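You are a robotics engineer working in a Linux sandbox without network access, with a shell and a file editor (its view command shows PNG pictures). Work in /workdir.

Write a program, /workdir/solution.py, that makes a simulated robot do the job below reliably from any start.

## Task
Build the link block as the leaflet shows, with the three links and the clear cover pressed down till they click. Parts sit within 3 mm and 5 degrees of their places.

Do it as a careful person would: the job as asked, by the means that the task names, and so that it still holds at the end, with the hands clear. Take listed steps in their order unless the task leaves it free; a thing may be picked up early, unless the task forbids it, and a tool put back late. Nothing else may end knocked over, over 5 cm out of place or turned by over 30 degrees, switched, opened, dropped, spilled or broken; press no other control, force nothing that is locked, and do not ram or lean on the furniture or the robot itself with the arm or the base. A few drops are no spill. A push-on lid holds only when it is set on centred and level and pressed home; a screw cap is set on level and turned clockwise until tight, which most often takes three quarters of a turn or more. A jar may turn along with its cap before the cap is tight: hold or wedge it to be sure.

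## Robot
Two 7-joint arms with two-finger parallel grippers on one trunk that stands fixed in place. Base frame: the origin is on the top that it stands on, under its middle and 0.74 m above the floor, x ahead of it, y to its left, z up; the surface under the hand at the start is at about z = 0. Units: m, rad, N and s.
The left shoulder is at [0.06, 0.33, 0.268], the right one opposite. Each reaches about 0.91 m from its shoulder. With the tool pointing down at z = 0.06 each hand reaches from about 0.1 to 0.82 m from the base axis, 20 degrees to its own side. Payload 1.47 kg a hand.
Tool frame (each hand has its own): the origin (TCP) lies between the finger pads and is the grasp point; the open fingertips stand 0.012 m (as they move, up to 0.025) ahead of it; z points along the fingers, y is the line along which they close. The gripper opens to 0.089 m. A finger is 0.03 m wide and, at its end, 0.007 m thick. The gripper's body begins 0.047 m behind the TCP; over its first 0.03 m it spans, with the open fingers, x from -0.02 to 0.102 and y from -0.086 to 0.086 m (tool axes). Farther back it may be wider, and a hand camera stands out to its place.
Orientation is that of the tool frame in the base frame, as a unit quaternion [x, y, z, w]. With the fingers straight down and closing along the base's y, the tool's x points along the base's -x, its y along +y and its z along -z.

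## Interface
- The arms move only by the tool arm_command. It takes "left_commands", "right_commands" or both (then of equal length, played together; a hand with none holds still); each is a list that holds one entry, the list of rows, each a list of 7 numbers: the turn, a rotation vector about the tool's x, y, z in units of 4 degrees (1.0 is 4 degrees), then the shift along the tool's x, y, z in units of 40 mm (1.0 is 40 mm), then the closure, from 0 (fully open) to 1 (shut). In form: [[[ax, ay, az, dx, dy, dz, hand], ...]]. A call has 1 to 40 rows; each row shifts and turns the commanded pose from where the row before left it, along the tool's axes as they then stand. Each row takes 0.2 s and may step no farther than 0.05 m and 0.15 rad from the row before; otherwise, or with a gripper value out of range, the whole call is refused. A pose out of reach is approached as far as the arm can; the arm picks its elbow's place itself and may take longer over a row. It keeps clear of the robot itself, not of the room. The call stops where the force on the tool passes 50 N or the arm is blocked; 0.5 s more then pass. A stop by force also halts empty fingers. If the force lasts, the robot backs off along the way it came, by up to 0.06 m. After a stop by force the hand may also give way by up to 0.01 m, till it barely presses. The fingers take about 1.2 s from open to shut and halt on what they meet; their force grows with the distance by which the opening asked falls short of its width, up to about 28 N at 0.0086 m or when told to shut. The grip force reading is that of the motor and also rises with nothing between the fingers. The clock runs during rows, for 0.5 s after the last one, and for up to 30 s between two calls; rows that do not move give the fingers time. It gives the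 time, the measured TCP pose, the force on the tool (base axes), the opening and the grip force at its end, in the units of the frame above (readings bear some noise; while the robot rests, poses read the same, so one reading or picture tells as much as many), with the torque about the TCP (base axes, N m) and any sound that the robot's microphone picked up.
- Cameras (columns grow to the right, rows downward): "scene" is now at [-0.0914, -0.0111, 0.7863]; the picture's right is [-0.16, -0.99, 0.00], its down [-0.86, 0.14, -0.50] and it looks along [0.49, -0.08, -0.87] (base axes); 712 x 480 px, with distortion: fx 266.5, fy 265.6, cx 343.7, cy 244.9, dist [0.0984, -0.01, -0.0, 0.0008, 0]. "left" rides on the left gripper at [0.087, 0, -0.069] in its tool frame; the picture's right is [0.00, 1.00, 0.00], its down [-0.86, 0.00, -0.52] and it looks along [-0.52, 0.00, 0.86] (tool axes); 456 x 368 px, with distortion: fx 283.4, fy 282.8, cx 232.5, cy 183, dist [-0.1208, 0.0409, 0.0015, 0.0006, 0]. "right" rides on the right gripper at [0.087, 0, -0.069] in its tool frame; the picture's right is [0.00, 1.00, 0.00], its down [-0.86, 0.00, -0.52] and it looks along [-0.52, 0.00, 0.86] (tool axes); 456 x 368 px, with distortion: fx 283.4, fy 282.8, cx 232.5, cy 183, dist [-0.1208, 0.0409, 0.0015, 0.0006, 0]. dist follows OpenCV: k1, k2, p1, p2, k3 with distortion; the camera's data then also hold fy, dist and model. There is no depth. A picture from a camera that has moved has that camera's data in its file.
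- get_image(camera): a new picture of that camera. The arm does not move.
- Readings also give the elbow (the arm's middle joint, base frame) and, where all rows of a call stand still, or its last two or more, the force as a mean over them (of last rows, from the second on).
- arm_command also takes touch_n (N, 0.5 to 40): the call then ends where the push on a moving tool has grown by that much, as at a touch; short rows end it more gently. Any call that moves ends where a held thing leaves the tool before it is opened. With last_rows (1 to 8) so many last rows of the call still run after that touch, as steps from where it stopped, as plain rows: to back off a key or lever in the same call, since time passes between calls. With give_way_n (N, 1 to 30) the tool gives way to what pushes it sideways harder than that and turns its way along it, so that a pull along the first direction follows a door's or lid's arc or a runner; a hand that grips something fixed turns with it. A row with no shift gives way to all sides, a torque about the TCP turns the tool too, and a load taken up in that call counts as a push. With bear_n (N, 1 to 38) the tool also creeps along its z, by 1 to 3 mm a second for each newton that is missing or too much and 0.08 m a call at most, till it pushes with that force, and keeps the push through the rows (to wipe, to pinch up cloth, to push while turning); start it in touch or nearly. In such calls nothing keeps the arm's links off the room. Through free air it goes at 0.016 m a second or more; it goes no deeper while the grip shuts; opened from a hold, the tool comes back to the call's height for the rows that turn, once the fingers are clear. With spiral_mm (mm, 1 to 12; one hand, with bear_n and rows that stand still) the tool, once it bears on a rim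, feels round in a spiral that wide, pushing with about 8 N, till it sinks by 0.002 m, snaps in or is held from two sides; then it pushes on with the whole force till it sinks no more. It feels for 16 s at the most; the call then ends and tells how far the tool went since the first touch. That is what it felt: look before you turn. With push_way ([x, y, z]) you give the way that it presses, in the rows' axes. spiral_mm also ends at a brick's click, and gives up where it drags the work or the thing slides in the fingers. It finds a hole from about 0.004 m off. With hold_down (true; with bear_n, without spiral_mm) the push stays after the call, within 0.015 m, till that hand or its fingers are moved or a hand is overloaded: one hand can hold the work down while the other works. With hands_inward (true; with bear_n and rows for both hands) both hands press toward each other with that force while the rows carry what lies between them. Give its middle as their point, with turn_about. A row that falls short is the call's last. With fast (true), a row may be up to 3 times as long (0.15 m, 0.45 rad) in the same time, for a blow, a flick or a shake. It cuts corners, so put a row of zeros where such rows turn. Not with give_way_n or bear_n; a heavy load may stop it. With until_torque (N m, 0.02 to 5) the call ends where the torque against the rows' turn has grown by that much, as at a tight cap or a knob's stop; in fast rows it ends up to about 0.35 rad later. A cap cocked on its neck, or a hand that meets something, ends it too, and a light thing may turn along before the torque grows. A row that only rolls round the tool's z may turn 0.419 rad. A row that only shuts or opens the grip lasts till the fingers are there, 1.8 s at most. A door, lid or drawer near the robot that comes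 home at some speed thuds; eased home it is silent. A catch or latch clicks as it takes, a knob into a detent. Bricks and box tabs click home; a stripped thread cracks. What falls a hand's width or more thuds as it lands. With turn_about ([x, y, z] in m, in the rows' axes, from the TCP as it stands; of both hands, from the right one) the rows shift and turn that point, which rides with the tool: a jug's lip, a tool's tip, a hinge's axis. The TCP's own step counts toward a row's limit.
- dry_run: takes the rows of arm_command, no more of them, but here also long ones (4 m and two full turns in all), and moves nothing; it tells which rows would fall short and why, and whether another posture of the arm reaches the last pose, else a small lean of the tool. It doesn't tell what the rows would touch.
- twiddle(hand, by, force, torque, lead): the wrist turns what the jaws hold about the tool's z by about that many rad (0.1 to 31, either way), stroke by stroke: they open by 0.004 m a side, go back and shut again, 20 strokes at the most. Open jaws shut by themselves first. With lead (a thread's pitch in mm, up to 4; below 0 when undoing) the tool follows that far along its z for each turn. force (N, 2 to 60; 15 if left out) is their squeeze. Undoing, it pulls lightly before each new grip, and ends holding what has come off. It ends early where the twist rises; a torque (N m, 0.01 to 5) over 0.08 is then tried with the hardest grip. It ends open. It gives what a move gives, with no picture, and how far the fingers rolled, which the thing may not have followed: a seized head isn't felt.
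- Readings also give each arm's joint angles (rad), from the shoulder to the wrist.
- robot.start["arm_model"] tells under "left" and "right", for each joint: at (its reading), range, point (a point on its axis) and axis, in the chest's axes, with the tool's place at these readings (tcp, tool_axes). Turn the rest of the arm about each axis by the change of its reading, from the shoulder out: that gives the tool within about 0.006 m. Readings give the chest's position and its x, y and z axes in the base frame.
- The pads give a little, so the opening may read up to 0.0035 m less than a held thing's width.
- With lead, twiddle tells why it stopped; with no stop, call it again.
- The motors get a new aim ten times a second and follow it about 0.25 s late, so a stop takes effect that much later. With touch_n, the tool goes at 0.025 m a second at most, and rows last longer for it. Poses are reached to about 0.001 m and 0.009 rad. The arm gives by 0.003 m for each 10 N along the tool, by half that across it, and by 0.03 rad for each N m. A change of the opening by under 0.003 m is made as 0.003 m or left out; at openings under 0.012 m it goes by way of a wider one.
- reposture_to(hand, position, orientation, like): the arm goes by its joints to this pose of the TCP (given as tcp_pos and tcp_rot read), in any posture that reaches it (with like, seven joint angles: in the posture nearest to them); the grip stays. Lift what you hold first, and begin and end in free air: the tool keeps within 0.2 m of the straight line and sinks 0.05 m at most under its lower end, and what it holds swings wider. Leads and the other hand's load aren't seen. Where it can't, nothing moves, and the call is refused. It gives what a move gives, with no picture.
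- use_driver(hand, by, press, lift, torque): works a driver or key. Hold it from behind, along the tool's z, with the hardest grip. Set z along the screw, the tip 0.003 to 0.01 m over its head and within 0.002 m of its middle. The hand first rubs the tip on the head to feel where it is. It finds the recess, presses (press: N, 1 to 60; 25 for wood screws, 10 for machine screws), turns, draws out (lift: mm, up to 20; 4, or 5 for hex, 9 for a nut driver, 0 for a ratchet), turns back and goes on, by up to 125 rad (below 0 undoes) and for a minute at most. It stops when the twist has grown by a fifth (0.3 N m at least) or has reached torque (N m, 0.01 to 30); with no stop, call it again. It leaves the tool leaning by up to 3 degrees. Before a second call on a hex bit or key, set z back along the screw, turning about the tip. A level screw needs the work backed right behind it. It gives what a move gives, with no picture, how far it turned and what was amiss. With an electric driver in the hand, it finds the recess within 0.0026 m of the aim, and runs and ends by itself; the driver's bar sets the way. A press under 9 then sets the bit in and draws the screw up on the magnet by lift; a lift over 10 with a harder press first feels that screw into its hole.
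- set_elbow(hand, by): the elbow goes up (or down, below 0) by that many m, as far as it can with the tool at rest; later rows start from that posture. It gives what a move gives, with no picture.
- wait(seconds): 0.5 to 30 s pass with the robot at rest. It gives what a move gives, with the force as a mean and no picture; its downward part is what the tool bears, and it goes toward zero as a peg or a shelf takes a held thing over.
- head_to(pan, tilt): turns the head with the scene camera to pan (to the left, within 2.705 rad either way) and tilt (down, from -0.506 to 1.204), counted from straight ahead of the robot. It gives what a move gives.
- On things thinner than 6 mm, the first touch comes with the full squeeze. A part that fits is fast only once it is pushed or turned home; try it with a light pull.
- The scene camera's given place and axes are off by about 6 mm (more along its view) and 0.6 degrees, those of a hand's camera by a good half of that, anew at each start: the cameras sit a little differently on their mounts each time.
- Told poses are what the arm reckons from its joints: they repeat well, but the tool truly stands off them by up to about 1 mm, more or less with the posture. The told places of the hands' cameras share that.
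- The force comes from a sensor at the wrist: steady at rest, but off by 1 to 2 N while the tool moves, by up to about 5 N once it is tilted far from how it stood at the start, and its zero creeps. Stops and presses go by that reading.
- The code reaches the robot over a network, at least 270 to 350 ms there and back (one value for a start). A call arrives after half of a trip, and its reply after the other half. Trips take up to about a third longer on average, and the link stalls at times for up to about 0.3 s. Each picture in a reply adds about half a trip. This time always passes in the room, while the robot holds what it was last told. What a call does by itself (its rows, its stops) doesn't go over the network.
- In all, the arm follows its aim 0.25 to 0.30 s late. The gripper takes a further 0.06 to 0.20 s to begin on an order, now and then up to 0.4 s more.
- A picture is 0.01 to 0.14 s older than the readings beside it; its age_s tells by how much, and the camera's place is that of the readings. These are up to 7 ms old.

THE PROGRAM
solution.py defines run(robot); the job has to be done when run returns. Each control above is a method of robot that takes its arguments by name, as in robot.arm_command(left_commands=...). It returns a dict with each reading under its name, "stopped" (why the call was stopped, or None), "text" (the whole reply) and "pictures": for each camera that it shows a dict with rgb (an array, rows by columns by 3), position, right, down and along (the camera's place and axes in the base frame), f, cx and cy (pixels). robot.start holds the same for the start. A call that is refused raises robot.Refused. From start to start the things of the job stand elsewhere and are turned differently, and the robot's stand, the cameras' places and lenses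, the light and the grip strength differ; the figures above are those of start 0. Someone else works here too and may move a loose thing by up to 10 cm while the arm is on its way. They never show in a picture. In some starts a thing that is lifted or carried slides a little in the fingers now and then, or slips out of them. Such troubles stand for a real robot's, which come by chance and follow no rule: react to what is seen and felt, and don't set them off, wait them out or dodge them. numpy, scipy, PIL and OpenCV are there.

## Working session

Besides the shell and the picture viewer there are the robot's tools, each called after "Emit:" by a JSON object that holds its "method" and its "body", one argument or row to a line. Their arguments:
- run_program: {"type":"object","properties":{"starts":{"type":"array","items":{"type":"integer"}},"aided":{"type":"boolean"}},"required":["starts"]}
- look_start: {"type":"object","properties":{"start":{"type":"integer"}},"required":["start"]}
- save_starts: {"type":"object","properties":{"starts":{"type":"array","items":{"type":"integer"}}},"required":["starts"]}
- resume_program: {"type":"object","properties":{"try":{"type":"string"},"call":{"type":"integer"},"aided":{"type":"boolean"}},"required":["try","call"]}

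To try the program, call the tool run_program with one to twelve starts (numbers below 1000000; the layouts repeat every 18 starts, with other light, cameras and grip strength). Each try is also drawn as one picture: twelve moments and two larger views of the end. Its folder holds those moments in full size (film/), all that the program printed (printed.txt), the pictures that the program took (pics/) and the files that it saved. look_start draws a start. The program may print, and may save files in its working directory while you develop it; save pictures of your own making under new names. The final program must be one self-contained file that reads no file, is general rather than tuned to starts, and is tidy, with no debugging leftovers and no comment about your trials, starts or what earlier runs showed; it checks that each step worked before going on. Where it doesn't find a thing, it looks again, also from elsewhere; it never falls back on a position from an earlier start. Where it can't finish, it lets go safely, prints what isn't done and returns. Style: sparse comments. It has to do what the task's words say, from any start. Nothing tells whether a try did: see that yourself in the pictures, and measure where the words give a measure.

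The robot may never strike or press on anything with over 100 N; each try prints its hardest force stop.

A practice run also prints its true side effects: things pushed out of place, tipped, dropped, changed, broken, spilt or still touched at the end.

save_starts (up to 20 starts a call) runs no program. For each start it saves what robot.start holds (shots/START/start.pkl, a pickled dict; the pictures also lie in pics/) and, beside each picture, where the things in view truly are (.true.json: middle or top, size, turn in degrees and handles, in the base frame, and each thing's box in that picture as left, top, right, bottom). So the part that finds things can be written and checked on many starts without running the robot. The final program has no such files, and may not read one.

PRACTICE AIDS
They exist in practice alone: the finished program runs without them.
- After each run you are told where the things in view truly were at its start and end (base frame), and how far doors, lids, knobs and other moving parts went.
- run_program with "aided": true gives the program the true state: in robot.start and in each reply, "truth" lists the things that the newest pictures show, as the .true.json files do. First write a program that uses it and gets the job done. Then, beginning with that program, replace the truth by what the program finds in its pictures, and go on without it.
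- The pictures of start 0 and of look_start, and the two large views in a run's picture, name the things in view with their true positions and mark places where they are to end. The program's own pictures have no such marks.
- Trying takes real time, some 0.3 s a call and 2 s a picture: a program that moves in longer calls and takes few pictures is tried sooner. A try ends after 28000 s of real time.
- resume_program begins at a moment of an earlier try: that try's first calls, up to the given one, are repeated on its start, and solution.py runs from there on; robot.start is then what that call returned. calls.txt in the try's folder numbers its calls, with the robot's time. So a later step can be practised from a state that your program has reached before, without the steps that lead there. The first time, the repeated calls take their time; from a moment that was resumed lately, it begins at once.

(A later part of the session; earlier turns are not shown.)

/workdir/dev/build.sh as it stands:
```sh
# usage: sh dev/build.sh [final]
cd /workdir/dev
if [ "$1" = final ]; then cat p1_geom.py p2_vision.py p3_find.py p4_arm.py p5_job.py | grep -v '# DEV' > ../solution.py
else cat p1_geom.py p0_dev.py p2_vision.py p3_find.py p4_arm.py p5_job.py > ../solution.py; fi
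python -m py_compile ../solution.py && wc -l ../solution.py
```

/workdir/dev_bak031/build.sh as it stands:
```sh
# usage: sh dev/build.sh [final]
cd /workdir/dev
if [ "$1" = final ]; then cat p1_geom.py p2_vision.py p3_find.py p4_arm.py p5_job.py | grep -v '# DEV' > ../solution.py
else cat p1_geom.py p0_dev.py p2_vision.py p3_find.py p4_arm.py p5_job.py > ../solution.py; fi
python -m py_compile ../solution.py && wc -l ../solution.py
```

```bash
cd /workdir; cat dev/p2_vision.py dev/p3_find.py | grep -v "# DEV" | tail -n +331
```

```text
            ("crosswise", 0.4, cloud(83, (-33, -11, 11, 33), (0, 84))),
            ("upward", 0.4, cloud(83, 43, (10, 31, 53, 74)))]}

# The ways in which each can rest: its tilt, how far it is sunk into a board, and the turn after which it looks alike.
RESTS = {
    TERMINAL: [(turn("x", 0), 0, 15), (turn("x", 0), 14, 15), (turn("y", 90), 0, 360), (turn("x", 180), 0, 15)],
    LINK: [(turn("y", 0), 0, 180), (turn("y", 0), 14, 180), (turn("y", 90), 0, 360), (turn("y", 180), 0, 180)],
    BARRIER: [(turn("y", 0), 14, 180), (turn("y", 0), 0, 180), (turn("y", 90), 0, 180)],
    COVER: ([(turn("x", angle), 0, 180) for angle in (0, 90, 180)] + [(turn("y", 90), 0, 180)]
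            + [(turn("x", angle), 0, 360) for angle in (79, 146, 169)]
            + [(turn("y", 164), 0, 360), (turn("y", 10) @ turn("x", 90), 0, 360)])}

SURE = {TERMINAL: 0.9, LINK: 0.85, BARRIER: 1.0, COVER: 1.15, BASE: 0.35, BOARD: 0.45, LEAFLET: 0.35}


class Scan:
    """What all views show on level slices over an area, fine enough for one kind of thing."""

    def __init__(self, kind, views, known, area):
        self.cell = cell = float(np.clip(kind.radius / 14, 0.003, 0.006 if kind is not COVER else 0.0035))
        self.template, self.views = TEMPLATES[kind], views
        self.border = math.ceil((kind.radius + 0.03) / cell) + 1
        spans = [np.arange(low - self.border * cell, high + self.border * cell, cell) for low, high in zip(*area)]
        self.grid = np.stack(np.meshgrid(*spans, indexing="ij"), -1)
        self.places = self.cut(self.grid)
        known = [thing for thing in known if thing.kind is not BOARD]
        self.sights = functools.cache(lambda colour: [view.sight(known, colour) for view in views])
        self.slices = {}

    def cut(self, image, i=0, j=0):
        return image[self.border + i:image.shape[0] - self.border + i, self.border + j:image.shape[1] - self.border + j]

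    def slice(self, colour, level):
        """The mean of a colour over the views; with no colour, the edges' direction as a doubled angle."""
        if (colour, level) not in self.slices:
            points = np.dstack([self.grid, np.full(self.grid.shape[:2], level * self.cell)])
            total, count = 0, 0.3 if colour else 1.0
            for view, sight in zip(self.views, self.sights(colour)):
                pixels = view.project(points)
                seen = (sample(sight, pixels) > 1 - level * self.cell).astype(np.float32)
                if colour:
                    total = total + seen * sample(view.colours[colour], pixels)
                else:
                    seen = cv2.erode(seen, np.ones((3, 3)))
                    image = sample(view.rgb, pixels)
                    slope = cv2.Sobel(image, -1, 0, 1) + 1j * cv2.Sobel(image, -1, 1, 0)
                    total = total - seen * (slope ** 2).sum(2) / ((abs(slope) ** 2).sum(2) + 1200)
                count = count + seen
            self.slices[colour, level] = total / count
        return self.slices[colour, level]

    def score(self, pose):
        total = np.zeros(self.places.shape[:2], np.float32)
        for colour, weight, points in self.template:
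            factor = weight / len(points)
            if colour in DIRECTIONS:
                x, y, z = pose[:3, DIRECTIONS.index(colour)]
                if abs(z) > 0.5:
                    continue
                colour, factor = None, factor * complex(x, -y) ** 2
            cells = np.round(apply(pose, np.array(points) * MM) / self.cell).astype(int)
            total += (factor * sum(self.cut(self.slice(colour, k), i, j) for i, j, k in cells)).real
        return total

    def best(self, poses):
        """The score and the pose of the best among the poses, each tried at every place."""
        scores = np.array([self.score(pose) for pose in poses])
        index, i, j = np.unravel_index(scores.argmax(), scores.shape)
        return scores.max(), shift(*self.places[i, j]) @ poses[index]


DIRECTIONS = "lengthwise", "crosswise", "upward"


def ground_levels(places, known):
    """The heights that a thing may rest on, each with the places where it is found."""
    levels = {0: np.ones(places.shape[:2], bool)}
    for thing in known:
        if thing.kind in (BOARD, BASE):
            local = abs((places - thing.pose[:2, 3]) @ thing.pose[:2, :2]) - thing.kind.high[:2]
            top = round(thing.kind.high[2] / MM)
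            levels[0] &= local.max(-1) > -0.01
            levels[top] = levels.get(top, False) | (local.max(-1) < 0.008)
    return levels


def resting(kind, tilt):
    """The pose in which a thing so tilted stands on the table at the origin."""
    pose = tilt @ shift(*-kind.middle)
    return raised(pose, -apply(pose, kind.corners)[:, 2].min())


def toppled(kind, pose):
    """How a leaning thing lies once it has come down on the table."""
    axis = max(np.vstack([np.eye(3), -np.eye(3)]), key=lambda axis: pose[2, :3] @ axis)
    pose = turned(pose, kind.middle, spin(unit(np.cross(axis, pose[2, :3])) * math.acos(min(1, pose[2, :3] @ axis))))
    return raised(pose, -apply(pose, kind.corners)[:, 2].min())


def guesses(kind, views, known, count, area=TABLE):
    """Rough poses from the template, the best first."""
    scan, found = Scan(kind, views, known, area), []
    for tilt, sunk, span in RESTS.get(kind, [(np.eye(4), 0, 360 if kind is LEAFLET else 180)]):
        rest = resting(kind, tilt)
        yaws = np.linspace(0, span, math.ceil(math.radians(span) * kind.radius / scan.cell / 1.5), endpoint=False)
        for level, allowed in ground_levels(scan.places, known if kind in RESTS else []).items():
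            if sunk and level != 18 or not allowed.any():
                continue
            poses = [flat(0, 0, (level - sunk) * MM, yaw) @ rest for yaw in yaws]
            scores = np.array([scan.score(pose) for pose in poses]) * allowed
            best = scores.max(0)
            peaks = (best == ndimage.maximum_filter(best, int(0.8 * kind.radius / scan.cell))) & (best > 0.05)
            found += [(best[i, j], shift(*scan.places[i, j]) @ poses[scores[:, i, j].argmax()])
                      for i, j in np.argwhere(peaks)]
    found.sort(key=lambda entry: -entry[0])
    return found[:count]


def tumbled(kind, views, known, count, area):
    """Rough poses in any attitude, also on top of other things, the best first."""
    if kind is COVER:
        return perched(views, known, count, area)
    scan, found = Scan(kind, views, known, area), []
    for attitude in Rotation.random(500, random_state=0).as_rotvec():
        rest = resting(kind, spin(attitude))
        found.append(scan.best([raised(rest, height) for height in np.arange(0, 0.09, 0.006)]))
    return sorted(found, key=lambda entry: -entry[0])[:count]


def perched(views, known, count, area):
    """Rough poses of the cover with its knob up: the knob is found first, then the tilt about it."""
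    centred = shift(*-KNOB.middle)
    scan = Scan(KNOB, views, known, (area[0] - 0.025, area[1] + 0.025))
    knob = apply(scan.best([raised(centred, height) for height in np.arange(0.09, 0.17, 0.003)])[1], KNOB.middle)
    scan = Scan(COVER, views, known, (knob[:2] - 0.0035, knob[:2] + 0.005))
    found = [scan.best([raised(spin((x, y, 0)) @ turn("z", yaw) @ centred, knob[2]) for yaw in range(0, 180, 5)])
             for x, y in itertools.product(np.arange(-0.88, 0.9, 0.08), repeat=2) if math.hypot(x, y) < 0.9]
    return sorted(found, key=lambda entry: -entry[0])[:count]


def colour_match(thing, views, others=()):
    """How well the colours at the thing's place fit its template."""
    bodies, total = bodies_near(thing, others), 0.0
    for colour, weight, points in TEMPLATES[thing.kind]:
        points, values = apply(thing.pose, np.array(points) * MM), []
        alike = bodies_near(thing, others, colour)
        for view in views:
            pixels, eye = view.project(points), view.pose[:3, 3]
            seen = view.inside(pixels) & ~(hidden(eye, points, bodies + view.fingers, MM)
                                           | hidden(eye, 2 * points - eye, alike, MM))
            values += list(sample(view.colours[colour], pixels[None])[0][seen])
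        total += weight * sum(values) / (len(values) + 0.1 * len(points))
    return total


def turned(pose, point, rotation):
    return pose @ shift(*point) @ rotation @ shift(*-np.array(point))


def variants(kind, pose):
    """The poses that the template cannot tell from this one."""
    if kind is TERMINAL and abs(pose[2, 2]) > 0.7:
        return [pose @ turn("z", angle) for angle in range(0, 180, 30)]
    if kind is TERMINAL:
        return [turned(pose, kind.middle, turn("x", flip) @ turn("z", angle)) for flip in (0, 180) for angle in (0, 90)]
    if kind is BARRIER and pose[2, 2] < -0.1:
        return [turned(pose, kind.middle, turn("x", 180))]
    if kind is COVER:
        ends = (0, 90, 180, 270) if abs(pose[2, 0]) < 0.7 else (0, 180)
        return [turned(pose, (0, 0, 0.0425), turn("x", angle)) for angle in ends]
    return [pose]


def quality(thing, views, others=()):
    if thing.kind is COVER:
        return 1.6 * support(thing, views, others) + 0.8 * support(Thing(KNOB, thing.pose), views, others)
    return support(thing, views, others) + colour_match(thing, views, others)


def best_fit(kind, starts, views, spread, others, measure=quality, axes=np.eye(3)):
    """The score and the pose of the best fit from several first poses."""
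    fits = []
    for pose in starts:
        thing = Thing(kind, pose)
        refine([thing], views, spread, (7, 4, 2, 1.5), others, axes)
        fits.append((measure(thing, views, others), thing.pose))
    return max(fits, key=lambda fit: fit[0])


def around(pose, step):
    return [shift(x, y) @ pose for x, y in ((0, 0), (step, 0), (-step, 0), (0, step), (0, -step))]


def settle(kind, pose, views, others):
    """The best fit near a rough pose; it leans only where that clearly fits better."""
    fits = []
    for variant in variants(kind, pose):
        thing = Thing(kind, variant)
        refine([thing], views, (6, 6, 6, 4, 4, 6) if kind is COVER else (5, 5, 0, 0, 0, 15), (5, 3, 1.5), others)
        fits.append((quality(thing, views, others), thing))
    score, thing = max(fits, key=lambda fit: fit[0])
    if len(views) > 2 and kind in RESTS:
        leaning = Thing(kind, thing.pose)
        refine([leaning], views, (4, 4, 4, 8, 8, 8), (4, 3, 1.5), others)
        bonus = quality(leaning, views, others) - (0.0 if kind is COVER else 0.08)
        if bonus > score:
            return bonus, leaning
    return score, thing


def fit_freely(kind, starts, views, others):
    """The best fit in any attitude; the best so far is tried again turned about each of its axes."""
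    centre, spread = np.mean(TEMPLATES[KNOB if kind is COVER else kind][0][2], 0) * MM, (5, 5, 5, 12, 12, 12)
    for angles in [(-4, 4)] * 2 if kind is COVER else (range(30, 360, 30), range(-40, 41, 20), (-10, 10)):
        pose = best_fit(kind, starts, views, spread, others)[1]
        starts = [pose] + [turned(pose, centre, turn(axis, angle)) for axis in "xyz" for angle in angles if angle]
    return best_fit(kind, variants(kind, best_fit(kind, starts, views, spread, others)[1]), views, spread, others)


def overlap(first, second):
    """Whether two things would take up the same room."""
    def core(thing):
        return apply(thing.pose, thing.kind.middle + 0.5 * (thing.kind.corners - thing.kind.middle))
    return any((core(a) @ block[:, :3].T + block[:, 3]).max(1).min() < 0
               for a, b in ((first, second), (second, first)) for block in b.blocks)


def apart(things, known):
    """Those of the things that overlap neither an earlier one nor a known one of their kind."""
    kept = []
    for thing in things:
        if not any(other.kind is thing.kind and overlap(thing, other) for other in [*kept, *known]):
            kept.append(thing)
    return kept


def find(kind, views, known, count, hints=()):
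    """The parts of a kind that show clearly, the surest first, and the places that may hold further ones."""
    rough = [Thing(kind, pose) for _, pose in guesses(kind, views, known, 3 + 5 * count)]
    fits = [settle(kind, pose, views, known) for pose in [*(thing.pose for thing in rough), *hints]]
    clear = apart([thing for score, thing in sorted(fits, key=lambda fit: -fit[0]) if score > SURE[kind]], known)
    return clear, apart(rough, [*clear, *known])


def identify(part, views, known):
    """The score and the pose of what close views show at the part's place, however it lies."""
    kind, area = part.kind, (part.middle[:2] - 0.035, part.middle[:2] + 0.035)
    starts = [part.pose] + [pose for _, pose in guesses(kind, views, known, 16 if kind is COVER else 5, area)]
    fits = [settle(kind, pose, views, known) for pose in starts]
    fits.append(settle(kind, max(fits, key=lambda fit: fit[0])[1].pose, views, known))
    fits = [(score, thing.pose) for score, thing in fits]
    score, pose = fit_freely(kind, [pose for _, pose in tumbled(kind, views, known, 10, area)], views, known)
    fits.append((score - 0.1 * (kind is not COVER), pose))
    return max((fit for fit in fits if apart([Thing(kind, fit[1])], known)), key=lambda fit: fit[0], default=(0, None))


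def find_large(kind, views, known, count):
    rough = guesses(kind, views, known, 3 * count)
    return apart([Thing(kind, pose) for score, pose in rough if score > SURE[kind]], [])[:count]


def label_contrast(base, views):
    """How much more the base's -y side shows the pale label than its +y side."""
    total = 0.0
    for view, side in itertools.product(views, (-1, 1)):
        eye = view.pose[:3, 3]
        if side * unit(apply(inverse(base.pose), eye) - (0, side * 0.04, 0.017))[1] < 0.25:
            continue
        spots = np.array([-70, -62, -54, 54, 62, 70, *range(-36, 37, 8)])
        points = apply(base.pose, np.array([(x, side * 40, 17) for x in spots]) * MM)
        pixels = view.project(points)
        seen = view.inside(pixels, 2) & ~hidden(eye, points, view.fingers, MM)
        label, plain = seen & (abs(spots) < 42), seen & (abs(spots) > 42)
        if label.sum() > 4 and plain.sum() > 2:
            light = np.log(sample(view.rgb, pixels[None])[0][:, 1] + 8)
            total -= side * (np.median(light[label]) - np.median(light[plain]) - 0.15)
    return total
```

```bash
cd /workdir; echo "dict()" > dev/cfg.py; sh dev/build.sh final; grep -nE "note\(|DUMP|DROP|CFG|HOOK|Logged|pickle|open\(|# DEV|torque|\.tag" solution.py; awk 'length>120' solution.py | wc -l; python -m pyflakes solution.py 2>&1 | head; python -c "import solution"; cp solution.py tmp/final_045.py; rm -rf dev_bak045; cp -r dev dev_bak045; diff tmp/final_041.py solution.py
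```

```text
1994 ../solution.py
0
python3.13: No module named pyflakes
748a749
> BERTH = 0.01  # further room for the feet once an arm has held back from one
838a840
>         self.crowded, self.berth = False, 0.0
853d854
<         self.torque = np.array(reply[name + "_ft_torque"])
921,922c922,923
<     def trunk_room(self, spheres):
<         """Room between spheres and both arms' feet and the camera mast."""
---
>     def trunk_room(self, spheres, berth=0.0):
>         """Room between spheres and both arms' feet and the camera mast; a berth widens the feet above their flange."""
928c929
<         return np.min(rooms, 0).min(-1)
---
>         return (np.min(rooms, 0) - berth * ramp(abs(spheres[..., 2] - 0.07), 0.05, 0.04)).min(-1)
965a967,969
>         self.crowded = "meet the robot's body" in reply["text"]
>         if self.crowded:
>             self.berth = self.other.berth = BERTH
972,974c976,984
<         if not reply["stopped"] and 2 * MM < gap(poses[-1], self.pose)[0] < 0.03:
<             reply = self.send(line(self.aim, poses[-1]))
<         if reply["stopped"] or gap(poses[-1], self.pose)[0] > 0.012:
---
>         goal = poses[-1]
>         if not reply["stopped"] and self.crowded and gap(goal, self.pose)[0] < 0.06:
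>             away = min((self.pose[:2, 3] - arm.foot for arm in (self, self.other)), key=np.linalg.norm)
>             aside = shift(*BERTH * unit(away))
>             goal = aside @ goal
>             reply = self.send(polyline([self.aim, aside @ self.aim, goal]))
>         elif not reply["stopped"] and 2 * MM < gap(goal, self.pose)[0] < 0.03:
>             reply = self.send(line(self.aim, goal))
>         if reply["stopped"] or gap(goal, self.pose)[0] > 0.012:
1227c1237
<     if rooms[0] < 0.0085 or rooms.min() < 0.0005 or arm.trunk_room(spheres).min() < 0:
---
>     if rooms[0] < 0.0085 or rooms.min() < 0.0005 or arm.trunk_room(spheres, arm.berth).min() < 0:
1591c1601,1602
<         for arm, share, yaw, lean in itertools.product(self.arms, (0, 0.7), range(0, 360, 45), (0, -20, 20, -35, 35)):
---
>         leans = (0, 0), (-20, 0), (20, 0), (-35, 0), (35, 0), (0, -30), (0, 30), (0, -42), (0, 42)
>         for arm, share, yaw, (lean, heel) in itertools.product(self.arms, (0, 0.7), range(0, 360, 45), leans):
1594,1595c1605,1607
<             tool = pointing_down(top, yaw, lean) @ shift(-0.015 * np.sign(lean), 0, -fingertip(0))
<             tools.append((abs(lean) / 25 + 5 * share + 2 * self.tries[arm, yaw], arm, yaw, tool))
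---
>             lowest = 0.015 * np.sign(lean), 0.007 * np.sign(heel), fingertip(0)
>             tool = pointing_down(top, yaw, lean) @ turn("x", heel) @ inverse(shift(*lowest))
>             tools.append((abs(lean + heel) / 25 + 5 * share + 2 * self.tries[arm, yaw], arm, yaw, tool))
1608c1620
<                 options += [(cost + extra, (arm, [raised(tool, 0.045), tool, shift(*way) @ tool], yaw, bearing))
---
>                 options += [(cost + extra, (arm, [backed(tool, STANDOFF), tool, shift(*way) @ tool], yaw, bearing))
1647c1659
<         if arm.feel(4, raised(tool, -0.008)):
---
>         if arm.feel(4, raised(tool, 0.003), raised(tool, -0.008)):
1649c1661
<         arm.move(raised(arm.pose, 0.04))
---
>         arm.move(backed(raised(arm.pose, 0.005), 0.04))
1884a1897,1898
>         for arm in self.arms:
>             arm.berth = 0.0
1933c1947
<             arm.heard = ""
---
>             arm.heard, arm.berth = "", 0.0
```

Emit:
{"method": "run_program", "body": {
  "starts": [4012,4013,4014,4015,4016,4017,4018,4019,4020,4021,4022,4023]
}}

```text
start 4012: the program ran to its end; ended at 764 s after 339 calls; force stops 0; side effects: none; picture: runs/045_start4012/film.png
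truly, at the start (base frame, m): link block base middle [0.183, -0.108, 0.014], turned -165.0 degrees; large fork terminal middle [0.232, 0.295, 0.025], turned 89.0 degrees; large fork terminal middle [0.343, 0.192, 0.025], turned -145.0 degrees; large fork terminal middle [0.121, 0.036, 0.025], turned -83.0 degrees; large fork terminal middle [0.268, 0.292, 0.025], turned 136.0 degrees; large fork terminal middle [0.17, 0.006, 0.025], turned 12.0 degrees; large fork terminal middle [0.343, 0.28, 0.025], turned 148.0 degrees; copper link middle [0.224, -0.004, 0.007], turned -89.0 degrees; copper link middle [0.107, 0.164, 0.007], turned -9.0 degrees; copper link middle [0.286, 0.074, 0.022], turned -90.0 degrees; clear cover middle [0.322, -0.44, 0.062], turned -2.0 degrees; link block leaflet middle [0.509, -0.062, 0.133], turned -93.0 degrees; black parts board middle [0.242, -0.391, 0.009], turned -90.0 degrees; black parts board middle [0.23, 0.15, 0.009], turned -90.0 degrees
truly, at the end (base frame, m): link block base middle [0.183, -0.108, 0.014], turned -166.0 degrees; large fork terminal middle [0.127, -0.099, 0.037], turned 105.0 degrees; large fork terminal middle [0.228, -0.073, 0.037], turned -76.0 degrees; large fork terminal middle [0.138, -0.142, 0.037], turned 104.0 degrees; large fork terminal middle [0.177, -0.086, 0.037], turned -76.0 degrees; large fork terminal middle [0.239, -0.116, 0.037], turned -76.0 degrees; large fork terminal middle [0.188, -0.129, 0.037], turned 105.0 degrees; blue barrier middle [0.207, -0.101, 0.049], turned 14.0 degrees; blue barrier middle [0.157, -0.114, 0.049], turned 14.0 degrees; copper link middle [0.183, -0.108, 0.066], turned -166.0 degrees; copper link middle [0.133, -0.121, 0.066], turned 15.0 degrees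; copper link middle [0.233, -0.095, 0.066], turned 14.0 degrees; clear cover middle [0.183, -0.108, 0.061], turned -166.0 degrees; duster middle [0.221, -0.684, 0.017], its own corners [[0.285, -0.754, 0.001], [0.321, -0.677, 0.009], [0.131, -0.639, 0.001], [0.16, -0.776, 0.001]], 27% lying open; black parts board middle [0.242, -0.391, 0.009], turned -90.0 degrees; door lever middle [0.672, 0.662, 0.281], turned to -0.0 degrees (shut 0.0, open 40.0)
truly, parts that move: door lever turns from 0 (shut) to 40 (open) degrees: -0 at the start, -0 to -0 on the way, -0 at the end
terminal: the left hand finds no clear way
The link block is built.

start 4013: the program ran to its end; ended at 668 s after 313 calls; force stops 0; side effects: none; picture: runs/045_start4013/film.png
truly, at the start (base frame, m): link block base middle [0.295, -0.163, 0.014], turned 179.0 degrees; large fork terminal middle [0.394, 0.134, 0.025], turned -126.0 degrees; large fork terminal middle [0.388, 0.06, 0.025], turned 112.0 degrees; large fork terminal middle [0.166, 0.176, 0.025], turned -67.0 degrees; large fork terminal middle [0.17, 0.056, 0.025], turned -179.0 degrees; large fork terminal middle [0.196, 0.244, 0.025], turned -176.0 degrees; large fork terminal middle [0.167, 0.108, 0.025], turned -30.0 degrees; blue barrier middle [0.247, -0.432, 0.041], turned -88.0 degrees; blue barrier middle [0.25, -0.522, 0.041], turned -88.0 degrees; copper link middle [0.41, 0.264, 0.007], turned -174.0 degrees; copper link middle [0.336, 0.101, 0.022], turned -90.0 degrees; copper link middle [0.336, 0.026, 0.022], turned -90.0 degrees; clear cover middle [0.398, -0.53, 0.062], turned 108.0 degrees; link block leaflet middle [0.54, -0.17, 0.133], turned -96.0 degrees; black parts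 board middle [0.28, 0.1, 0.009], turned -90.0 degrees; black parts board middle [0.3, -0.476, 0.009], turned -88.0 degrees
truly, at the end (base frame, m): link block base middle [0.295, -0.163, 0.014], turned 179.0 degrees; large fork terminal middle [0.242, -0.185, 0.037], turned 89.0 degrees; large fork terminal middle [0.295, -0.141, 0.037], turned -91.0 degrees; large fork terminal middle [0.243, -0.14, 0.037], turned 90.0 degrees; large fork terminal middle [0.347, -0.142, 0.037], turned -90.0 degrees; blue barrier middle [0.269, -0.162, 0.049], turned -1.0 degrees; blue barrier middle [0.321, -0.164, 0.049], turned -1.0 degrees; copper link middle [0.243, -0.162, 0.066], turned -1.0 degrees; copper link middle [0.347, -0.164, 0.066], turned -1.0 degrees; copper link middle [0.295, -0.163, 0.066], turned -1.0 degrees; clear cover middle [0.295, -0.163, 0.061], turned 179.0 degrees; black parts board middle [0.3, -0.476, 0.009], turned -88.0 degrees; duster middle [0.271, -0.734, 0.017], its own corners [[0.335, -0.804, 0.001], [0.371, -0.727, 0.009], [0.181, -0.689, 0.001], [0.21, -0.826, 0.001]], 27% lying open; door lever middle [0.722, 0.612, 0.281], turned to -0.0 degrees (shut 0.0, open 40.0)
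truly, parts that move: door lever turns from 0 (shut) to 40 (open) degrees: -0 at the start, -0 to -0 on the way, -0 at the end
The link block is built.

start 4014: the program ran to its end; ended at 795 s after 369 calls; force stops 0; side effects: none; picture: runs/045_start4014/film.png
truly, at the start (base frame, m): link block base middle [0.303, -0.146, 0.014], turned -122.0 degrees; large fork terminal middle [0.326, 0.293, 0.025], turned 135.0 degrees; large fork terminal middle [0.355, 0.011, 0.025], turned -170.0 degrees; large fork terminal middle [0.215, 0.164, 0.025], turned -179.0 degrees; large fork terminal middle [0.444, 0.214, 0.025], turned -167.0 degrees; large fork terminal middle [0.316, 0.15, 0.029], turned 109.0 degrees; large fork terminal middle [0.439, 0.322, 0.008], turned -25.0 degrees; blue barrier middle [0.314, -0.384, 0.041], turned -91.0 degrees; blue barrier middle [0.312, -0.474, 0.041], turned -91.0 degrees; copper link middle [0.187, 0.313, 0.007], turned -77.0 degrees; copper link middle [0.386, 0.151, 0.022], turned -90.0 degrees; copper link middle [0.455, 0.031, 0.007], turned -16.0 degrees; clear cover middle [0.428, -0.476, 0.062], turned 91.0 degrees; link block leaflet middle [0.603, -0.146, 0.133], turned -90.0 degrees; black parts board middle [0.33, 0.15, 0.009], turned -90.0 degrees; black parts board middle [0.365, -0.431, 0.009], turned -91.0 degrees
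truly, at the end (base frame, m): link block base middle [0.303, -0.146, 0.014], turned -122.0 degrees; large fork terminal middle [0.312, -0.09, 0.037], turned 148.0 degrees; large fork terminal middle [0.295, -0.202, 0.037], turned 149.0 degrees; large fork terminal middle [0.285, -0.135, 0.037], turned 148.0 degrees; large fork terminal middle [0.257, -0.179, 0.037], turned 149.0 degrees; blue barrier middle [0.29, -0.167, 0.049], turned -122.0 degrees; blue barrier middle [0.317, -0.124, 0.049], turned -122.0 degrees; copper link middle [0.276, -0.19, 0.066], turned 58.0 degrees; copper link middle [0.331, -0.102, 0.066], turned -122.0 degrees; copper link middle [0.303, -0.146, 0.066], turned -122.0 degrees; clear cover middle [0.303, -0.146, 0.061], turned 58.0 degrees; duster middle [0.321, -0.684, 0.017], its own corners [[0.385, -0.753, 0.001], [0.421, -0.677, 0.009], [0.231, -0.639, 0.001], [0.26, -0.776, 0.001]], 27% lying open; black parts board middle [0.364, -0.431, 0.009], turned -91.0 degrees
The link block is built.

start 4015: the program ran to its end; ended at 1058 s after 461 calls; force stops 0; side effects: none; picture: runs/045_start4015/film.png
truly, at the start (base frame, m): link block base middle [0.242, -0.153, 0.014], turned -136.0 degrees; large fork terminal middle [0.173, 0.293, 0.025], turned -171.0 degrees; large fork terminal middle [0.212, 0.15, 0.029], turned 21.0 degrees; large fork terminal middle [0.382, 0.005, 0.025], turned -126.0 degrees; large fork terminal middle [0.214, 0.289, 0.025], turned 4.0 degrees; large fork terminal middle [0.307, 0.012, 0.025], turned 86.0 degrees; large fork terminal middle [0.393, 0.08, 0.025], turned -7.0 degrees; blue barrier middle [0.241, -0.408, 0.041], turned -93.0 degrees; blue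 barrier middle [0.237, -0.498, 0.041], turned -93.0 degrees; copper link middle [0.428, 0.254, 0.007], turned 28.0 degrees; copper link middle [0.336, 0.151, 0.022], turned -90.0 degrees; copper link middle [0.252, -0.001, 0.007], turned -91.0 degrees; clear cover middle [0.355, -0.492, 0.062], turned 78.0 degrees; link block leaflet middle [0.549, -0.137, 0.133], turned -92.0 degrees; black parts board middle [0.291, -0.457, 0.009], turned -93.0 degrees; black parts board middle [0.28, 0.15, 0.009], turned -90.0 degrees
truly, at the end (base frame, m): link block base middle [0.242, -0.153, 0.014], turned -136.0 degrees; large fork terminal middle [0.189, -0.173, 0.037], turned -45.0 degrees; large fork terminal middle [0.264, -0.101, 0.037], turned -46.0 degrees; large fork terminal middle [0.22, -0.205, 0.037], turned -45.0 degrees; large fork terminal middle [0.226, -0.137, 0.037], turned -46.0 degrees; large fork terminal middle [0.294, -0.132, 0.037], turned 134.0 degrees; large fork terminal middle [0.257, -0.168, 0.037], turned -46.0 degrees; blue barrier middle [0.224, -0.17, 0.049], turned -136.0 degrees; blue barrier middle [0.261, -0.135, 0.049], turned 44.0 degrees; copper link middle [0.242, -0.153, 0.066], turned 45.0 degrees; copper link middle [0.279, -0.116, 0.066], turned -136.0 degrees; copper link middle [0.205, -0.189, 0.066], turned -135.0 degrees; clear cover middle [0.242, -0.153, 0.061], turned 44.0 degrees; duster middle [0.271, -0.684, 0.017], its own corners [[0.335, -0.754, 0.001], [0.371, -0.677, 0.009], [0.18, -0.639, 0.001], [0.209, -0.776, 0.001]], 27% lying open; black parts board middle [0.29, -0.457, 0.009], turned -93.0 degrees
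terminal: the left hand did not get where it should: stopped in row 9 (left hand): the held thing left the tool; the commanded pose is now the measured one
barrier: the barrier has left the fingers
The link block is built.

start 4016: the program ran to its end; ended at 1430 s after 557 calls; force stops 0; side effects: none; picture: runs/045_start4016/film.png
truly, at the start (base frame, m): link block base middle [0.245, 0.006, 0.014], turned -167.0 degrees; large fork terminal middle [0.169, 0.225, 0.025], turned -60.0 degrees; large fork terminal middle [0.212, 0.3, 0.029], turned 21.0 degrees; large fork terminal middle [0.286, 0.156, 0.025], turned -28.0 degrees; large fork terminal middle [0.394, 0.236, 0.025], turned 173.0 degrees; large fork terminal middle [0.168, 0.296, 0.025], turned -89.0 degrees; blue barrier middle [0.242, -0.201, 0.041], turned -80.0 degrees; blue barrier middle [0.258, -0.29, 0.041], turned -80.0 degrees; copper link middle [0.389, 0.13, 0.007], turned 116.0 degrees; copper link middle [0.336, 0.3, 0.022], turned -90.0 degrees; copper link middle [0.336, 0.225, 0.022], turned -90.0 degrees; clear cover middle [0.356, -0.193, 0.062], turned -94.0 degrees; link block leaflet middle [0.555, -0.05, 0.133], turned -91.0 degrees; black parts board middle [0.28, 0.3, 0.009], turned -90.0 degrees; black parts board middle [0.301, -0.238, 0.009], turned -80.0 degrees
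truly, at the end (base frame, m): link block base middle [0.245, 0.006, 0.014], turned -167.0 degrees; large fork terminal middle [0.189, 0.016, 0.037], turned 103.0 degrees; large fork terminal middle [0.199, -0.028, 0.037], turned -77.0 degrees; large fork terminal middle [0.29, 0.039, 0.037], turned -78.0 degrees; large fork terminal middle [0.25, -0.016, 0.037], turned 103.0 degrees; large fork terminal middle [0.24, 0.027, 0.037], turned -77.0 degrees; blue barrier middle [0.219, -0.001, 0.049], turned 13.0 degrees; blue barrier middle [0.27, 0.012, 0.049], turned -167.0 degrees; copper link middle [0.194, -0.006, 0.066], turned 13.0 degrees; copper link middle [0.295, 0.017, 0.066], turned -167.0 degrees; copper link middle [0.245, 0.006, 0.066], turned -167.0 degrees; clear cover middle [0.245, 0.006, 0.061], turned -167.0 degrees; duster middle [0.271, -0.534, 0.017], its own corners [[0.335, -0.604, 0.001], [0.371, -0.527, 0.009], [0.181, -0.489, 0.001], [0.21, -0.626, 0.001]], 27% lying open; black parts board middle [0.279, 0.297, 0.009], turned -91.0 degrees
terminal: the left hand did not get where it should: stopped in row 2 (left hand): the held thing left the tool; the commanded pose is now the measured one
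barrier: the barrier has left the fingers
The link block is built.

start 4017: the program ran to its end; ended at 792 s after 354 calls; force stops 0; side effects: none; picture: runs/045_start4017/film.png
truly, at the start (base frame, m): link block base middle [0.253, -0.088, 0.014], turned -113.0 degrees; large fork terminal middle [0.212, 0.275, 0.029], turned 20.0 degrees; large fork terminal middle [0.161, 0.06, 0.025], turned 54.0 degrees; large fork terminal middle [0.344, 0.344, 0.025], turned -157.0 degrees; large fork terminal middle [0.167, 0.292, 0.025], turned -88.0 degrees; large fork terminal middle [0.395, 0.338, 0.025], turned 45.0 degrees; large fork terminal middle [0.266, 0.125, 0.029], turned -132.0 degrees; blue barrier middle [0.228, -0.324, 0.041], turned -90.0 degrees; blue barrier middle [0.228, -0.414, 0.041], turned -90.0 degrees; copper link middle [0.147, 0.236, 0.007], turned -178.0 degrees; copper link middle [0.336, 0.201, 0.022], turned -90.0 degrees; copper link middle [0.336, 0.126, 0.022], turned -90.0 degrees; clear cover middle [0.448, -0.299, 0.054], turned 115.0 degrees; link block leaflet middle [0.559, -0.031, 0.133], turned -91.0 degrees; black parts board middle [0.28, 0.2, 0.009], turned -90.0 degrees
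truly, at the end (base frame, m): link block base middle [0.253, -0.088, 0.014], turned -113.0 degrees; large fork terminal middle [0.233, -0.079, 0.037], turned -23.0 degrees; large fork terminal middle [0.273, -0.097, 0.037], turned -23.0 degrees; large fork terminal middle [0.294, -0.049, 0.037], turned 156.0 degrees; large fork terminal middle [0.212, -0.127, 0.037], turned -23.0 degrees; large fork terminal middle [0.254, -0.031, 0.037], turned -23.0 degrees; blue barrier middle [0.243, -0.112, 0.049], turned -113.0 degrees; blue barrier middle [0.263, -0.063, 0.049], turned -113.0 degrees; copper link middle [0.232, -0.136, 0.066], turned 67.0 degrees; copper link middle [0.274, -0.04, 0.066], turned -114.0 degrees; copper link middle [0.253, -0.088, 0.066], turned -114.0 degrees; clear cover middle [0.253, -0.088, 0.061], turned -114.0 degrees; duster middle [0.272, -0.634, 0.017], its own corners [[0.335, -0.704, 0.001], [0.371, -0.627, 0.009], [0.179, -0.589, 0.001], [0.21, -0.726, 0.001]], 27% lying open; black parts board middle [0.28, -0.37, 0.009], turned -90.0 degrees; door lever middle [0.722, 0.712, 0.281], turned to -0.0 degrees (shut 0.0, open 40.0)
truly, parts that move: door lever turns from 0 (shut) to 40 (open) degrees: -0 at the start, -0 to -0 on the way, -0 at the end
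The link block is built.

start 4018: the program ran to its end; ended at 1266 s after 519 calls; force stops 0; side effects: none; picture: runs/045_start4018/film.png
truly, at the start (base frame, m): link block base middle [0.369, 0.011, 0.014], turned -66.0 degrees; large fork terminal middle [0.262, 0.375, 0.029], turned 20.0 degrees; large fork terminal middle [0.262, 0.3, 0.029], turned 21.0 degrees; large fork terminal middle [0.443, 0.327, 0.025], turned 14.0 degrees; large fork terminal middle [0.219, 0.272, 0.025], turned -79.0 degrees; large fork terminal middle [0.217, 0.235, 0.025], turned -132.0 degrees; large fork terminal middle [0.34, 0.161, 0.025], turned -109.0 degrees; blue barrier middle [0.322, -0.245, 0.041], turned -94.0 degrees; blue barrier middle [0.316, -0.335, 0.041], turned -94.0 degrees; copper link middle [0.408, 0.457, 0.007], turned -84.0 degrees; copper link middle [0.27, 0.48, 0.007], turned 112.0 degrees; copper link middle [0.386, 0.225, 0.022], turned -90.0 degrees; clear cover middle [0.457, -0.389, 0.062], turned -25.0 degrees; link block leaflet middle [0.596, -0.023, 0.133], turned -91.0 degrees; black parts board middle [0.33, 0.3, 0.009], turned -90.0 degrees; black parts board middle [0.371, -0.295, 0.009], turned -94.0 degrees
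truly, at the end (base frame, m): link block base middle [0.369, 0.011, 0.014], turned -66.0 degrees; large fork terminal middle [0.41, -0.028, 0.037], turned 24.0 degrees; large fork terminal middle [0.328, 0.05, 0.037], turned 24.0 degrees; large fork terminal middle [0.389, 0.02, 0.037], turned 24.0 degrees; large fork terminal middle [0.349, 0.002, 0.037], turned -156.0 degrees; large fork terminal middle [0.37, -0.045, 0.037], turned -156.0 degrees; large fork terminal middle [0.368, 0.068, 0.037], turned -156.0 degrees; blue barrier middle [0.359, 0.035, 0.049], turned -66.0 degrees; blue barrier middle [0.38, -0.013, 0.049], turned -66.0 degrees; copper link middle [0.39, -0.037, 0.066], turned 114.0 degrees; copper link middle [0.369, 0.011, 0.066], turned 114.0 degrees; copper link middle [0.348, 0.059, 0.066], turned -66.0 degrees; clear cover middle [0.369, 0.011, 0.061], turned 114.0 degrees; duster middle [0.321, -0.534, 0.017], its own corners [[0.385, -0.604, 0.001], [0.421, -0.527, 0.009], [0.23, -0.489, 0.001], [0.259, -0.626, 0.001]], 27% lying open; black parts board middle [0.327, 0.3, 0.009], turned -90.0 degrees; black parts board middle [0.373, -0.295, 0.009], turned -94.0 degrees
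link: the fingers did not close right on the link
barrier: the right hand did not get where it should: stopped in row 1 (right hand): the held thing left the tool; the commanded pose is now the measured one
barrier: the left hand did not get where it should: stopped in row 8 (left hand): the held thing left the tool; the commanded pose is now the measured one
The link block is built.

start 4019: the program ran to its end; ended at 750 s after 334 calls; force stops 0; side effects: none; picture: runs/045_start4019/film.png
truly, at the start (base frame, m): link block base middle [0.282, -0.136, 0.014], turned -80.0 degrees; large fork terminal middle [0.216, 0.162, 0.025], turned -63.0 degrees; large fork terminal middle [0.221, 0.096, 0.025], turned -63.0 degrees; large fork terminal middle [0.262, 0.075, 0.029], turned -84.0 degrees; large fork terminal middle [0.442, 0.16, 0.025], turned 29.0 degrees; large fork terminal middle [0.231, 0.294, 0.025], turned 39.0 degrees; large fork terminal middle [0.346, 0.008, 0.025], turned 74.0 degrees; blue barrier middle [0.294, -0.374, 0.041], turned -90.0 degrees; copper link middle [0.41, 0.305, 0.007], turned 86.0 degrees; copper link middle [0.386, 0.151, 0.022], turned -90.0 degrees; copper link middle [0.386, 0.075, 0.022], turned -90.0 degrees; clear cover middle [0.435, -0.492, 0.062], turned 51.0 degrees; black parts board middle [0.33, 0.15, 0.009], turned -90.0 degrees; black parts board middle [0.345, -0.42, 0.009], turned -90.0 degrees; link block leaflet middle [0.589, -0.112, 0.133], turned -95.0 degrees
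truly, at the end (base frame, m): link block base middle [0.282, -0.136, 0.014], turned -80.0 degrees; large fork terminal middle [0.261, -0.14, 0.037], turned 10.0 degrees; large fork terminal middle [0.295, -0.081, 0.037], turned 10.0 degrees; large fork terminal middle [0.304, -0.132, 0.037], turned -170.0 degrees; large fork terminal middle [0.313, -0.183, 0.037], turned 10.0 degrees; large fork terminal middle [0.27, -0.191, 0.037], turned 11.0 degrees; large fork terminal middle [0.252, -0.089, 0.037], turned 10.0 degrees; blue barrier middle [0.287, -0.162, 0.049], turned -80.0 degrees; blue barrier middle [0.277, -0.11, 0.049], turned -80.0 degrees; copper link middle [0.291, -0.187, 0.066], turned -79.0 degrees; copper link middle [0.273, -0.085, 0.066], turned -80.0 degrees; copper link middle [0.282, -0.136, 0.066], turned -80.0 degrees; clear cover middle [0.282, -0.136, 0.061], turned -80.0 degrees; duster middle [0.321, -0.684, 0.017], its own corners [[0.385, -0.754, 0.001], [0.421, -0.677, 0.009], [0.23, -0.639, 0.001], [0.259, -0.776, 0.001]], 27% lying open; black parts board middle [0.345, -0.42, 0.009], turned -90.0 degrees
terminal: the left hand did not get where it should: None
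The link block is built.

start 4020: the program ran to its end; ended at 651 s after 294 calls; force stops 0; side effects: none; picture: runs/045_start4020/film.png
truly, at the start (base frame, m): link block base middle [0.236, 0.032, 0.014], turned 28.0 degrees; large fork terminal middle [0.174, 0.437, 0.025], turned -79.0 degrees; large fork terminal middle [0.165, 0.361, 0.025], turned 101.0 degrees; large fork terminal middle [0.168, 0.191, 0.025], turned 90.0 degrees; large fork terminal middle [0.266, 0.375, 0.029], turned -167.0 degrees; large fork terminal middle [0.271, 0.156, 0.025], turned -15.0 degrees; large fork terminal middle [0.166, 0.269, 0.025], turned 167.0 degrees; blue barrier middle [0.238, -0.257, 0.041], turned -86.0 degrees; blue barrier middle [0.244, -0.346, 0.041], turned -86.0 degrees; copper link middle [0.336, 0.376, 0.022], turned -90.0 degrees; copper link middle [0.336, 0.301, 0.022], turned -90.0 degrees; copper link middle [0.404, 0.213, 0.007], turned 170.0 degrees; clear cover middle [0.385, -0.347, 0.062], turned -156.0 degrees; link block leaflet middle [0.548, -0.006, 0.133], turned -88.0 degrees; black parts board middle [0.293, -0.299, 0.009], turned -86.0 degrees
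truly, at the end (base frame, m): link block base middle [0.236, 0.032, 0.014], turned 28.0 degrees; large fork terminal middle [0.201, -0.012, 0.037], turned 119.0 degrees; large fork terminal middle [0.292, 0.037, 0.037], turned 119.0 degrees; large fork terminal middle [0.272, 0.076, 0.037], turned 117.0 degrees; large fork terminal middle [0.226, 0.051, 0.037], turned 118.0 degrees; large fork terminal middle [0.18, 0.026, 0.037], turned -62.0 degrees; blue barrier middle [0.213, 0.019, 0.049], turned -152.0 degrees; blue barrier middle [0.259, 0.044, 0.049], turned -152.0 degrees; copper link middle [0.236, 0.032, 0.066], turned -152.0 degrees; copper link middle [0.19, 0.007, 0.066], turned -152.0 degrees; copper link middle [0.282, 0.056, 0.066], turned 28.0 degrees; clear cover middle [0.236, 0.032, 0.061], turned -152.0 degrees; duster middle [0.271, -0.534, 0.017], its own corners [[0.335, -0.604, 0.001], [0.371, -0.527, 0.009], [0.181, -0.489, 0.001], [0.21, -0.626, 0.001]], 27% lying open; black parts board middle [0.279, 0.302, 0.009], turned -89.0 degrees; black parts board middle [0.293, -0.299, 0.009], turned -86.0 degrees
The link block is built.

start 4021: the program ran to its end; ended at 840 s after 365 calls; force stops 0; side effects: none; picture: runs/045_start4021/film.png
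truly, at the start (base frame, m): link block base middle [0.35, -0.004, 0.014], turned 20.0 degrees; large fork terminal middle [0.219, 0.174, 0.025], turned 137.0 degrees; large fork terminal middle [0.262, 0.25, 0.029], turned 21.0 degrees; large fork terminal middle [0.238, 0.108, 0.025], turned 178.0 degrees; large fork terminal middle [0.375, 0.108, 0.025], turned -48.0 degrees; large fork terminal middle [0.424, 0.389, 0.025], turned -57.0 degrees; large fork terminal middle [0.316, 0.175, 0.029], turned -132.0 degrees; blue barrier middle [0.286, -0.297, 0.041], turned -91.0 degrees; blue barrier middle [0.285, -0.387, 0.041], turned -91.0 degrees; copper link middle [0.386, 0.325, 0.022], turned -90.0 degrees; copper link middle [0.461, 0.147, 0.007], turned -5.0 degrees; copper link middle [0.206, 0.236, 0.007], turned 11.0 degrees; clear cover middle [0.405, -0.223, 0.062], turned -108.0 degrees; black parts board middle [0.33, 0.25, 0.009], turned -90.0 degrees; link block leaflet middle [0.619, -0.087, 0.133], turned -89.0 degrees; black parts board middle [0.338, -0.344, 0.009], turned -91.0 degrees
truly, at the end (base frame, m): link block base middle [0.35, -0.004, 0.014], turned 20.0 degrees; large fork terminal middle [0.358, -0.025, 0.037], turned 110.0 degrees; large fork terminal middle [0.407, -0.007, 0.037], turned -69.0 degrees; large fork terminal middle [0.294, -0.001, 0.037], turned -70.0 degrees; large fork terminal middle [0.309, -0.042, 0.037], turned -70.0 degrees; large fork terminal middle [0.392, 0.035, 0.037], turned -70.0 degrees; large fork terminal middle [0.343, 0.017, 0.037], turned -70.0 degrees; blue barrier middle [0.376, 0.005, 0.049], turned -160.0 degrees; blue barrier middle [0.326, -0.013, 0.049], turned -160.0 degrees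; copper link middle [0.301, -0.022, 0.066], turned -160.0 degrees; copper link middle [0.35, -0.004, 0.066], turned -160.0 degrees; copper link middle [0.399, 0.014, 0.066], turned 20.0 degrees; clear cover middle [0.35, -0.004, 0.061], turned 20.0 degrees; duster middle [0.321, -0.584, 0.017], its own corners [[0.385, -0.653, 0.001], [0.421, -0.577, 0.009], [0.231, -0.539, 0.001], [0.26, -0.676, 0.001]], 27% lying open; black parts board middle [0.337, -0.344, 0.009], turned -91.0 degrees; black parts board middle [0.329, 0.251, 0.009], turned -90.0 degrees
cover: the base is not where it was
The link block is built.

start 4022: the program ran to its end; ended at 682 s after 318 calls; force stops 0; side effects: none; picture: runs/045_start4022/film.png
truly, at the start (base frame, m): link block base middle [0.298, -0.149, 0.014], turned -32.0 degrees; large fork terminal middle [0.262, 0.225, 0.029], turned 20.0 degrees; large fork terminal middle [0.262, 0.15, 0.029], turned 21.0 degrees; large fork terminal middle [0.372, 0.009, 0.025], turned -34.0 degrees; large fork terminal middle [0.316, 0.225, 0.029], turned -167.0 degrees; large fork terminal middle [0.44, 0.008, 0.025], turned -86.0 degrees; large fork terminal middle [0.441, 0.206, 0.025], turned 57.0 degrees; blue barrier middle [0.318, -0.359, 0.041], turned -93.0 degrees; blue barrier middle [0.313, -0.449, 0.041], turned -93.0 degrees; copper link middle [0.37, 0.337, 0.007], turned -116.0 degrees; copper link middle [0.462, 0.134, 0.007], turned -1.0 degrees; copper link middle [0.386, 0.075, 0.022], turned -90.0 degrees; clear cover middle [0.463, -0.472, 0.062], turned -80.0 degrees; link block leaflet middle [0.607, -0.09, 0.133], turned -95.0 degrees; black parts board middle [0.33, 0.15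, 0.009], turned -90.0 degrees; black parts board middle [0.367, -0.408, 0.009], turned -93.0 degrees
truly, at the end (base frame, m): link block base middle [0.298, -0.149, 0.014], turned -32.0 degrees; large fork terminal middle [0.33, -0.195, 0.037], turned 58.0 degrees; large fork terminal middle [0.287, -0.168, 0.037], turned 57.0 degrees; large fork terminal middle [0.354, -0.158, 0.037], turned -123.0 degrees; large fork terminal middle [0.31, -0.131, 0.037], turned -122.0 degrees; large fork terminal middle [0.243, -0.14, 0.037], turned -123.0 degrees; large fork terminal middle [0.266, -0.103, 0.037], turned 58.0 degrees; blue barrier middle [0.32, -0.163, 0.049], turned -33.0 degrees; blue barrier middle [0.276, -0.135, 0.049], turned -32.0 degrees; copper link middle [0.298, -0.149, 0.066], turned 148.0 degrees; copper link middle [0.342, -0.177, 0.066], turned -32.0 degrees; copper link middle [0.254, -0.121, 0.066], turned -32.0 degrees; clear cover middle [0.298, -0.149, 0.061], turned 148.0 degrees; duster middle [0.321, -0.684, 0.017], its own corners [[0.385, -0.753, 0.001], [0.421, -0.677, 0.009], [0.231, -0.639, 0.001], [0.26, -0.776, 0.001]], 27% lying open; black parts board middle [0.365, -0.405, 0.009], turned -92.0 degrees
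The link block is built.

start 4023: the program ran to its end; ended at 778 s after 352 calls; force stops 0; side effects: none; picture: runs/045_start4023/film.png
truly, at the start (base frame, m): link block base middle [0.351, -0.029, 0.014], turned 133.0 degrees; large fork terminal middle [0.262, 0.325, 0.029], turned 20.0 degrees; large fork terminal middle [0.262, 0.25, 0.029], turned 21.0 degrees; large fork terminal middle [0.193, 0.423, 0.025], turned 30.0 degrees; large fork terminal middle [0.219, 0.355, 0.025], turned 146.0 degrees; large fork terminal middle [0.444, 0.285, 0.025], turned 147.0 degrees; large fork terminal middle [0.316, 0.175, 0.029], turned -132.0 degrees; blue barrier middle [0.278, -0.268, 0.041], turned -86.0 degrees; blue barrier middle [0.284, -0.358, 0.041], turned -86.0 degrees; copper link middle [0.386, 0.326, 0.022], turned -90.0 degrees; copper link middle [0.386, 0.251, 0.022], turned -90.0 degrees; copper link middle [0.273, 0.43, 0.018], turned -77.0 degrees; clear cover middle [0.331, -0.428, 0.062], turned 2.0 degrees; black parts board middle [0.33, 0.25, 0.009], turned -90.0 degrees; link block leaflet middle [0.622, -0.123, 0.133], turned -92.0 degrees; black parts board middle [0.333, -0.31, 0.009], turned -86.0 degrees
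truly, at the end (base frame, m): link block base middle [0.351, -0.029, 0.014], turned 133.0 degrees; large fork terminal middle [0.403, -0.053, 0.037], turned 43.0 degrees; large fork terminal middle [0.3, -0.006, 0.037], turned 43.0 degrees; large fork terminal middle [0.367, -0.014, 0.037], turned 43.0 degrees; large fork terminal middle [0.332, 0.024, 0.037], turned -137.0 degrees; large fork terminal middle [0.335, -0.044, 0.037], turned -137.0 degrees; large fork terminal middle [0.37, -0.083, 0.037], turned -137.0 degrees; blue barrier middle [0.369, -0.048, 0.049], turned -47.0 degrees; blue barrier middle [0.334, -0.01, 0.049], turned -47.0 degrees; copper link middle [0.386, -0.068, 0.066], turned -47.0 degrees; copper link middle [0.351, -0.029, 0.066], turned -47.0 degrees; copper link middle [0.316, 0.009, 0.066], turned 133.0 degrees; clear cover middle [0.351, -0.029, 0.061], turned -47.0 degrees; duster middle [0.321, -0.584, 0.017], its own corners [[0.385, -0.654, 0.001], [0.421, -0.577, 0.009], [0.23, -0.539, 0.001], [0.259, -0.676, 0.001]], 27% lying open; black parts board middle [0.333, -0.31, 0.009], turned -86.0 degrees; black parts board middle [0.329, 0.25, 0.009], turned -90.0 degrees
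cover: the right hand did not get where it should: stopped in row 1 (right hand): the held thing left the tool; the commanded pose is now the measured one
The link block is built.
```

```bash
cd /workdir; ls runs/045_start4021 runs/045_start4021/film; ls runs/045_start4021/pics | tail -5; cat runs/045_start4021/printed.txt; tail -30 runs/045_start4021/calls.txt
```

```text
runs/045_start4021:
calls.txt
film
film.png
pics
printed.txt
solution.py

runs/045_start4021/film:
00_0s.png
01_31s.png
02_75s.png
03_141s.png
04_178s.png
05_223s.png
06_280s.png
07_349s.png
08_434s.png
09_566s.png
10_708s.png
11_840s.png
394_right.png
396_right.json
396_right.png
401_left.json
401_left.png
cover: the base is not where it was
The link block is built.
334 764.8 s get_image
335 772.7 s arm_command
336 773.1 s get_image
337 776.5 s arm_command
338 777.6 s arm_command
339 777.9 s get_image
340 780.6 s arm_command
341 781.9 s arm_command
342 782.2 s get_image
343 785.7 s arm_command
344 791.5 s arm_command
345 793.4 s arm_command
346 793.8 s get_image
347 801.7 s arm_command
348 802.0 s get_image
349 805.5 s arm_command
350 805.8 s get_image
351 812.3 s arm_command
352 814.1 s arm_command
353 818.4 s arm_command
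354 820.3 s arm_command
355 820.6 s get_image
356 822.3 s arm_command
357 826.2 s arm_command
358 828.7 s arm_command
359 830.8 s arm_command
360 833.1 s arm_command
361 834.6 s arm_command
362 835.6 s arm_command
363 839.9 s arm_command
```

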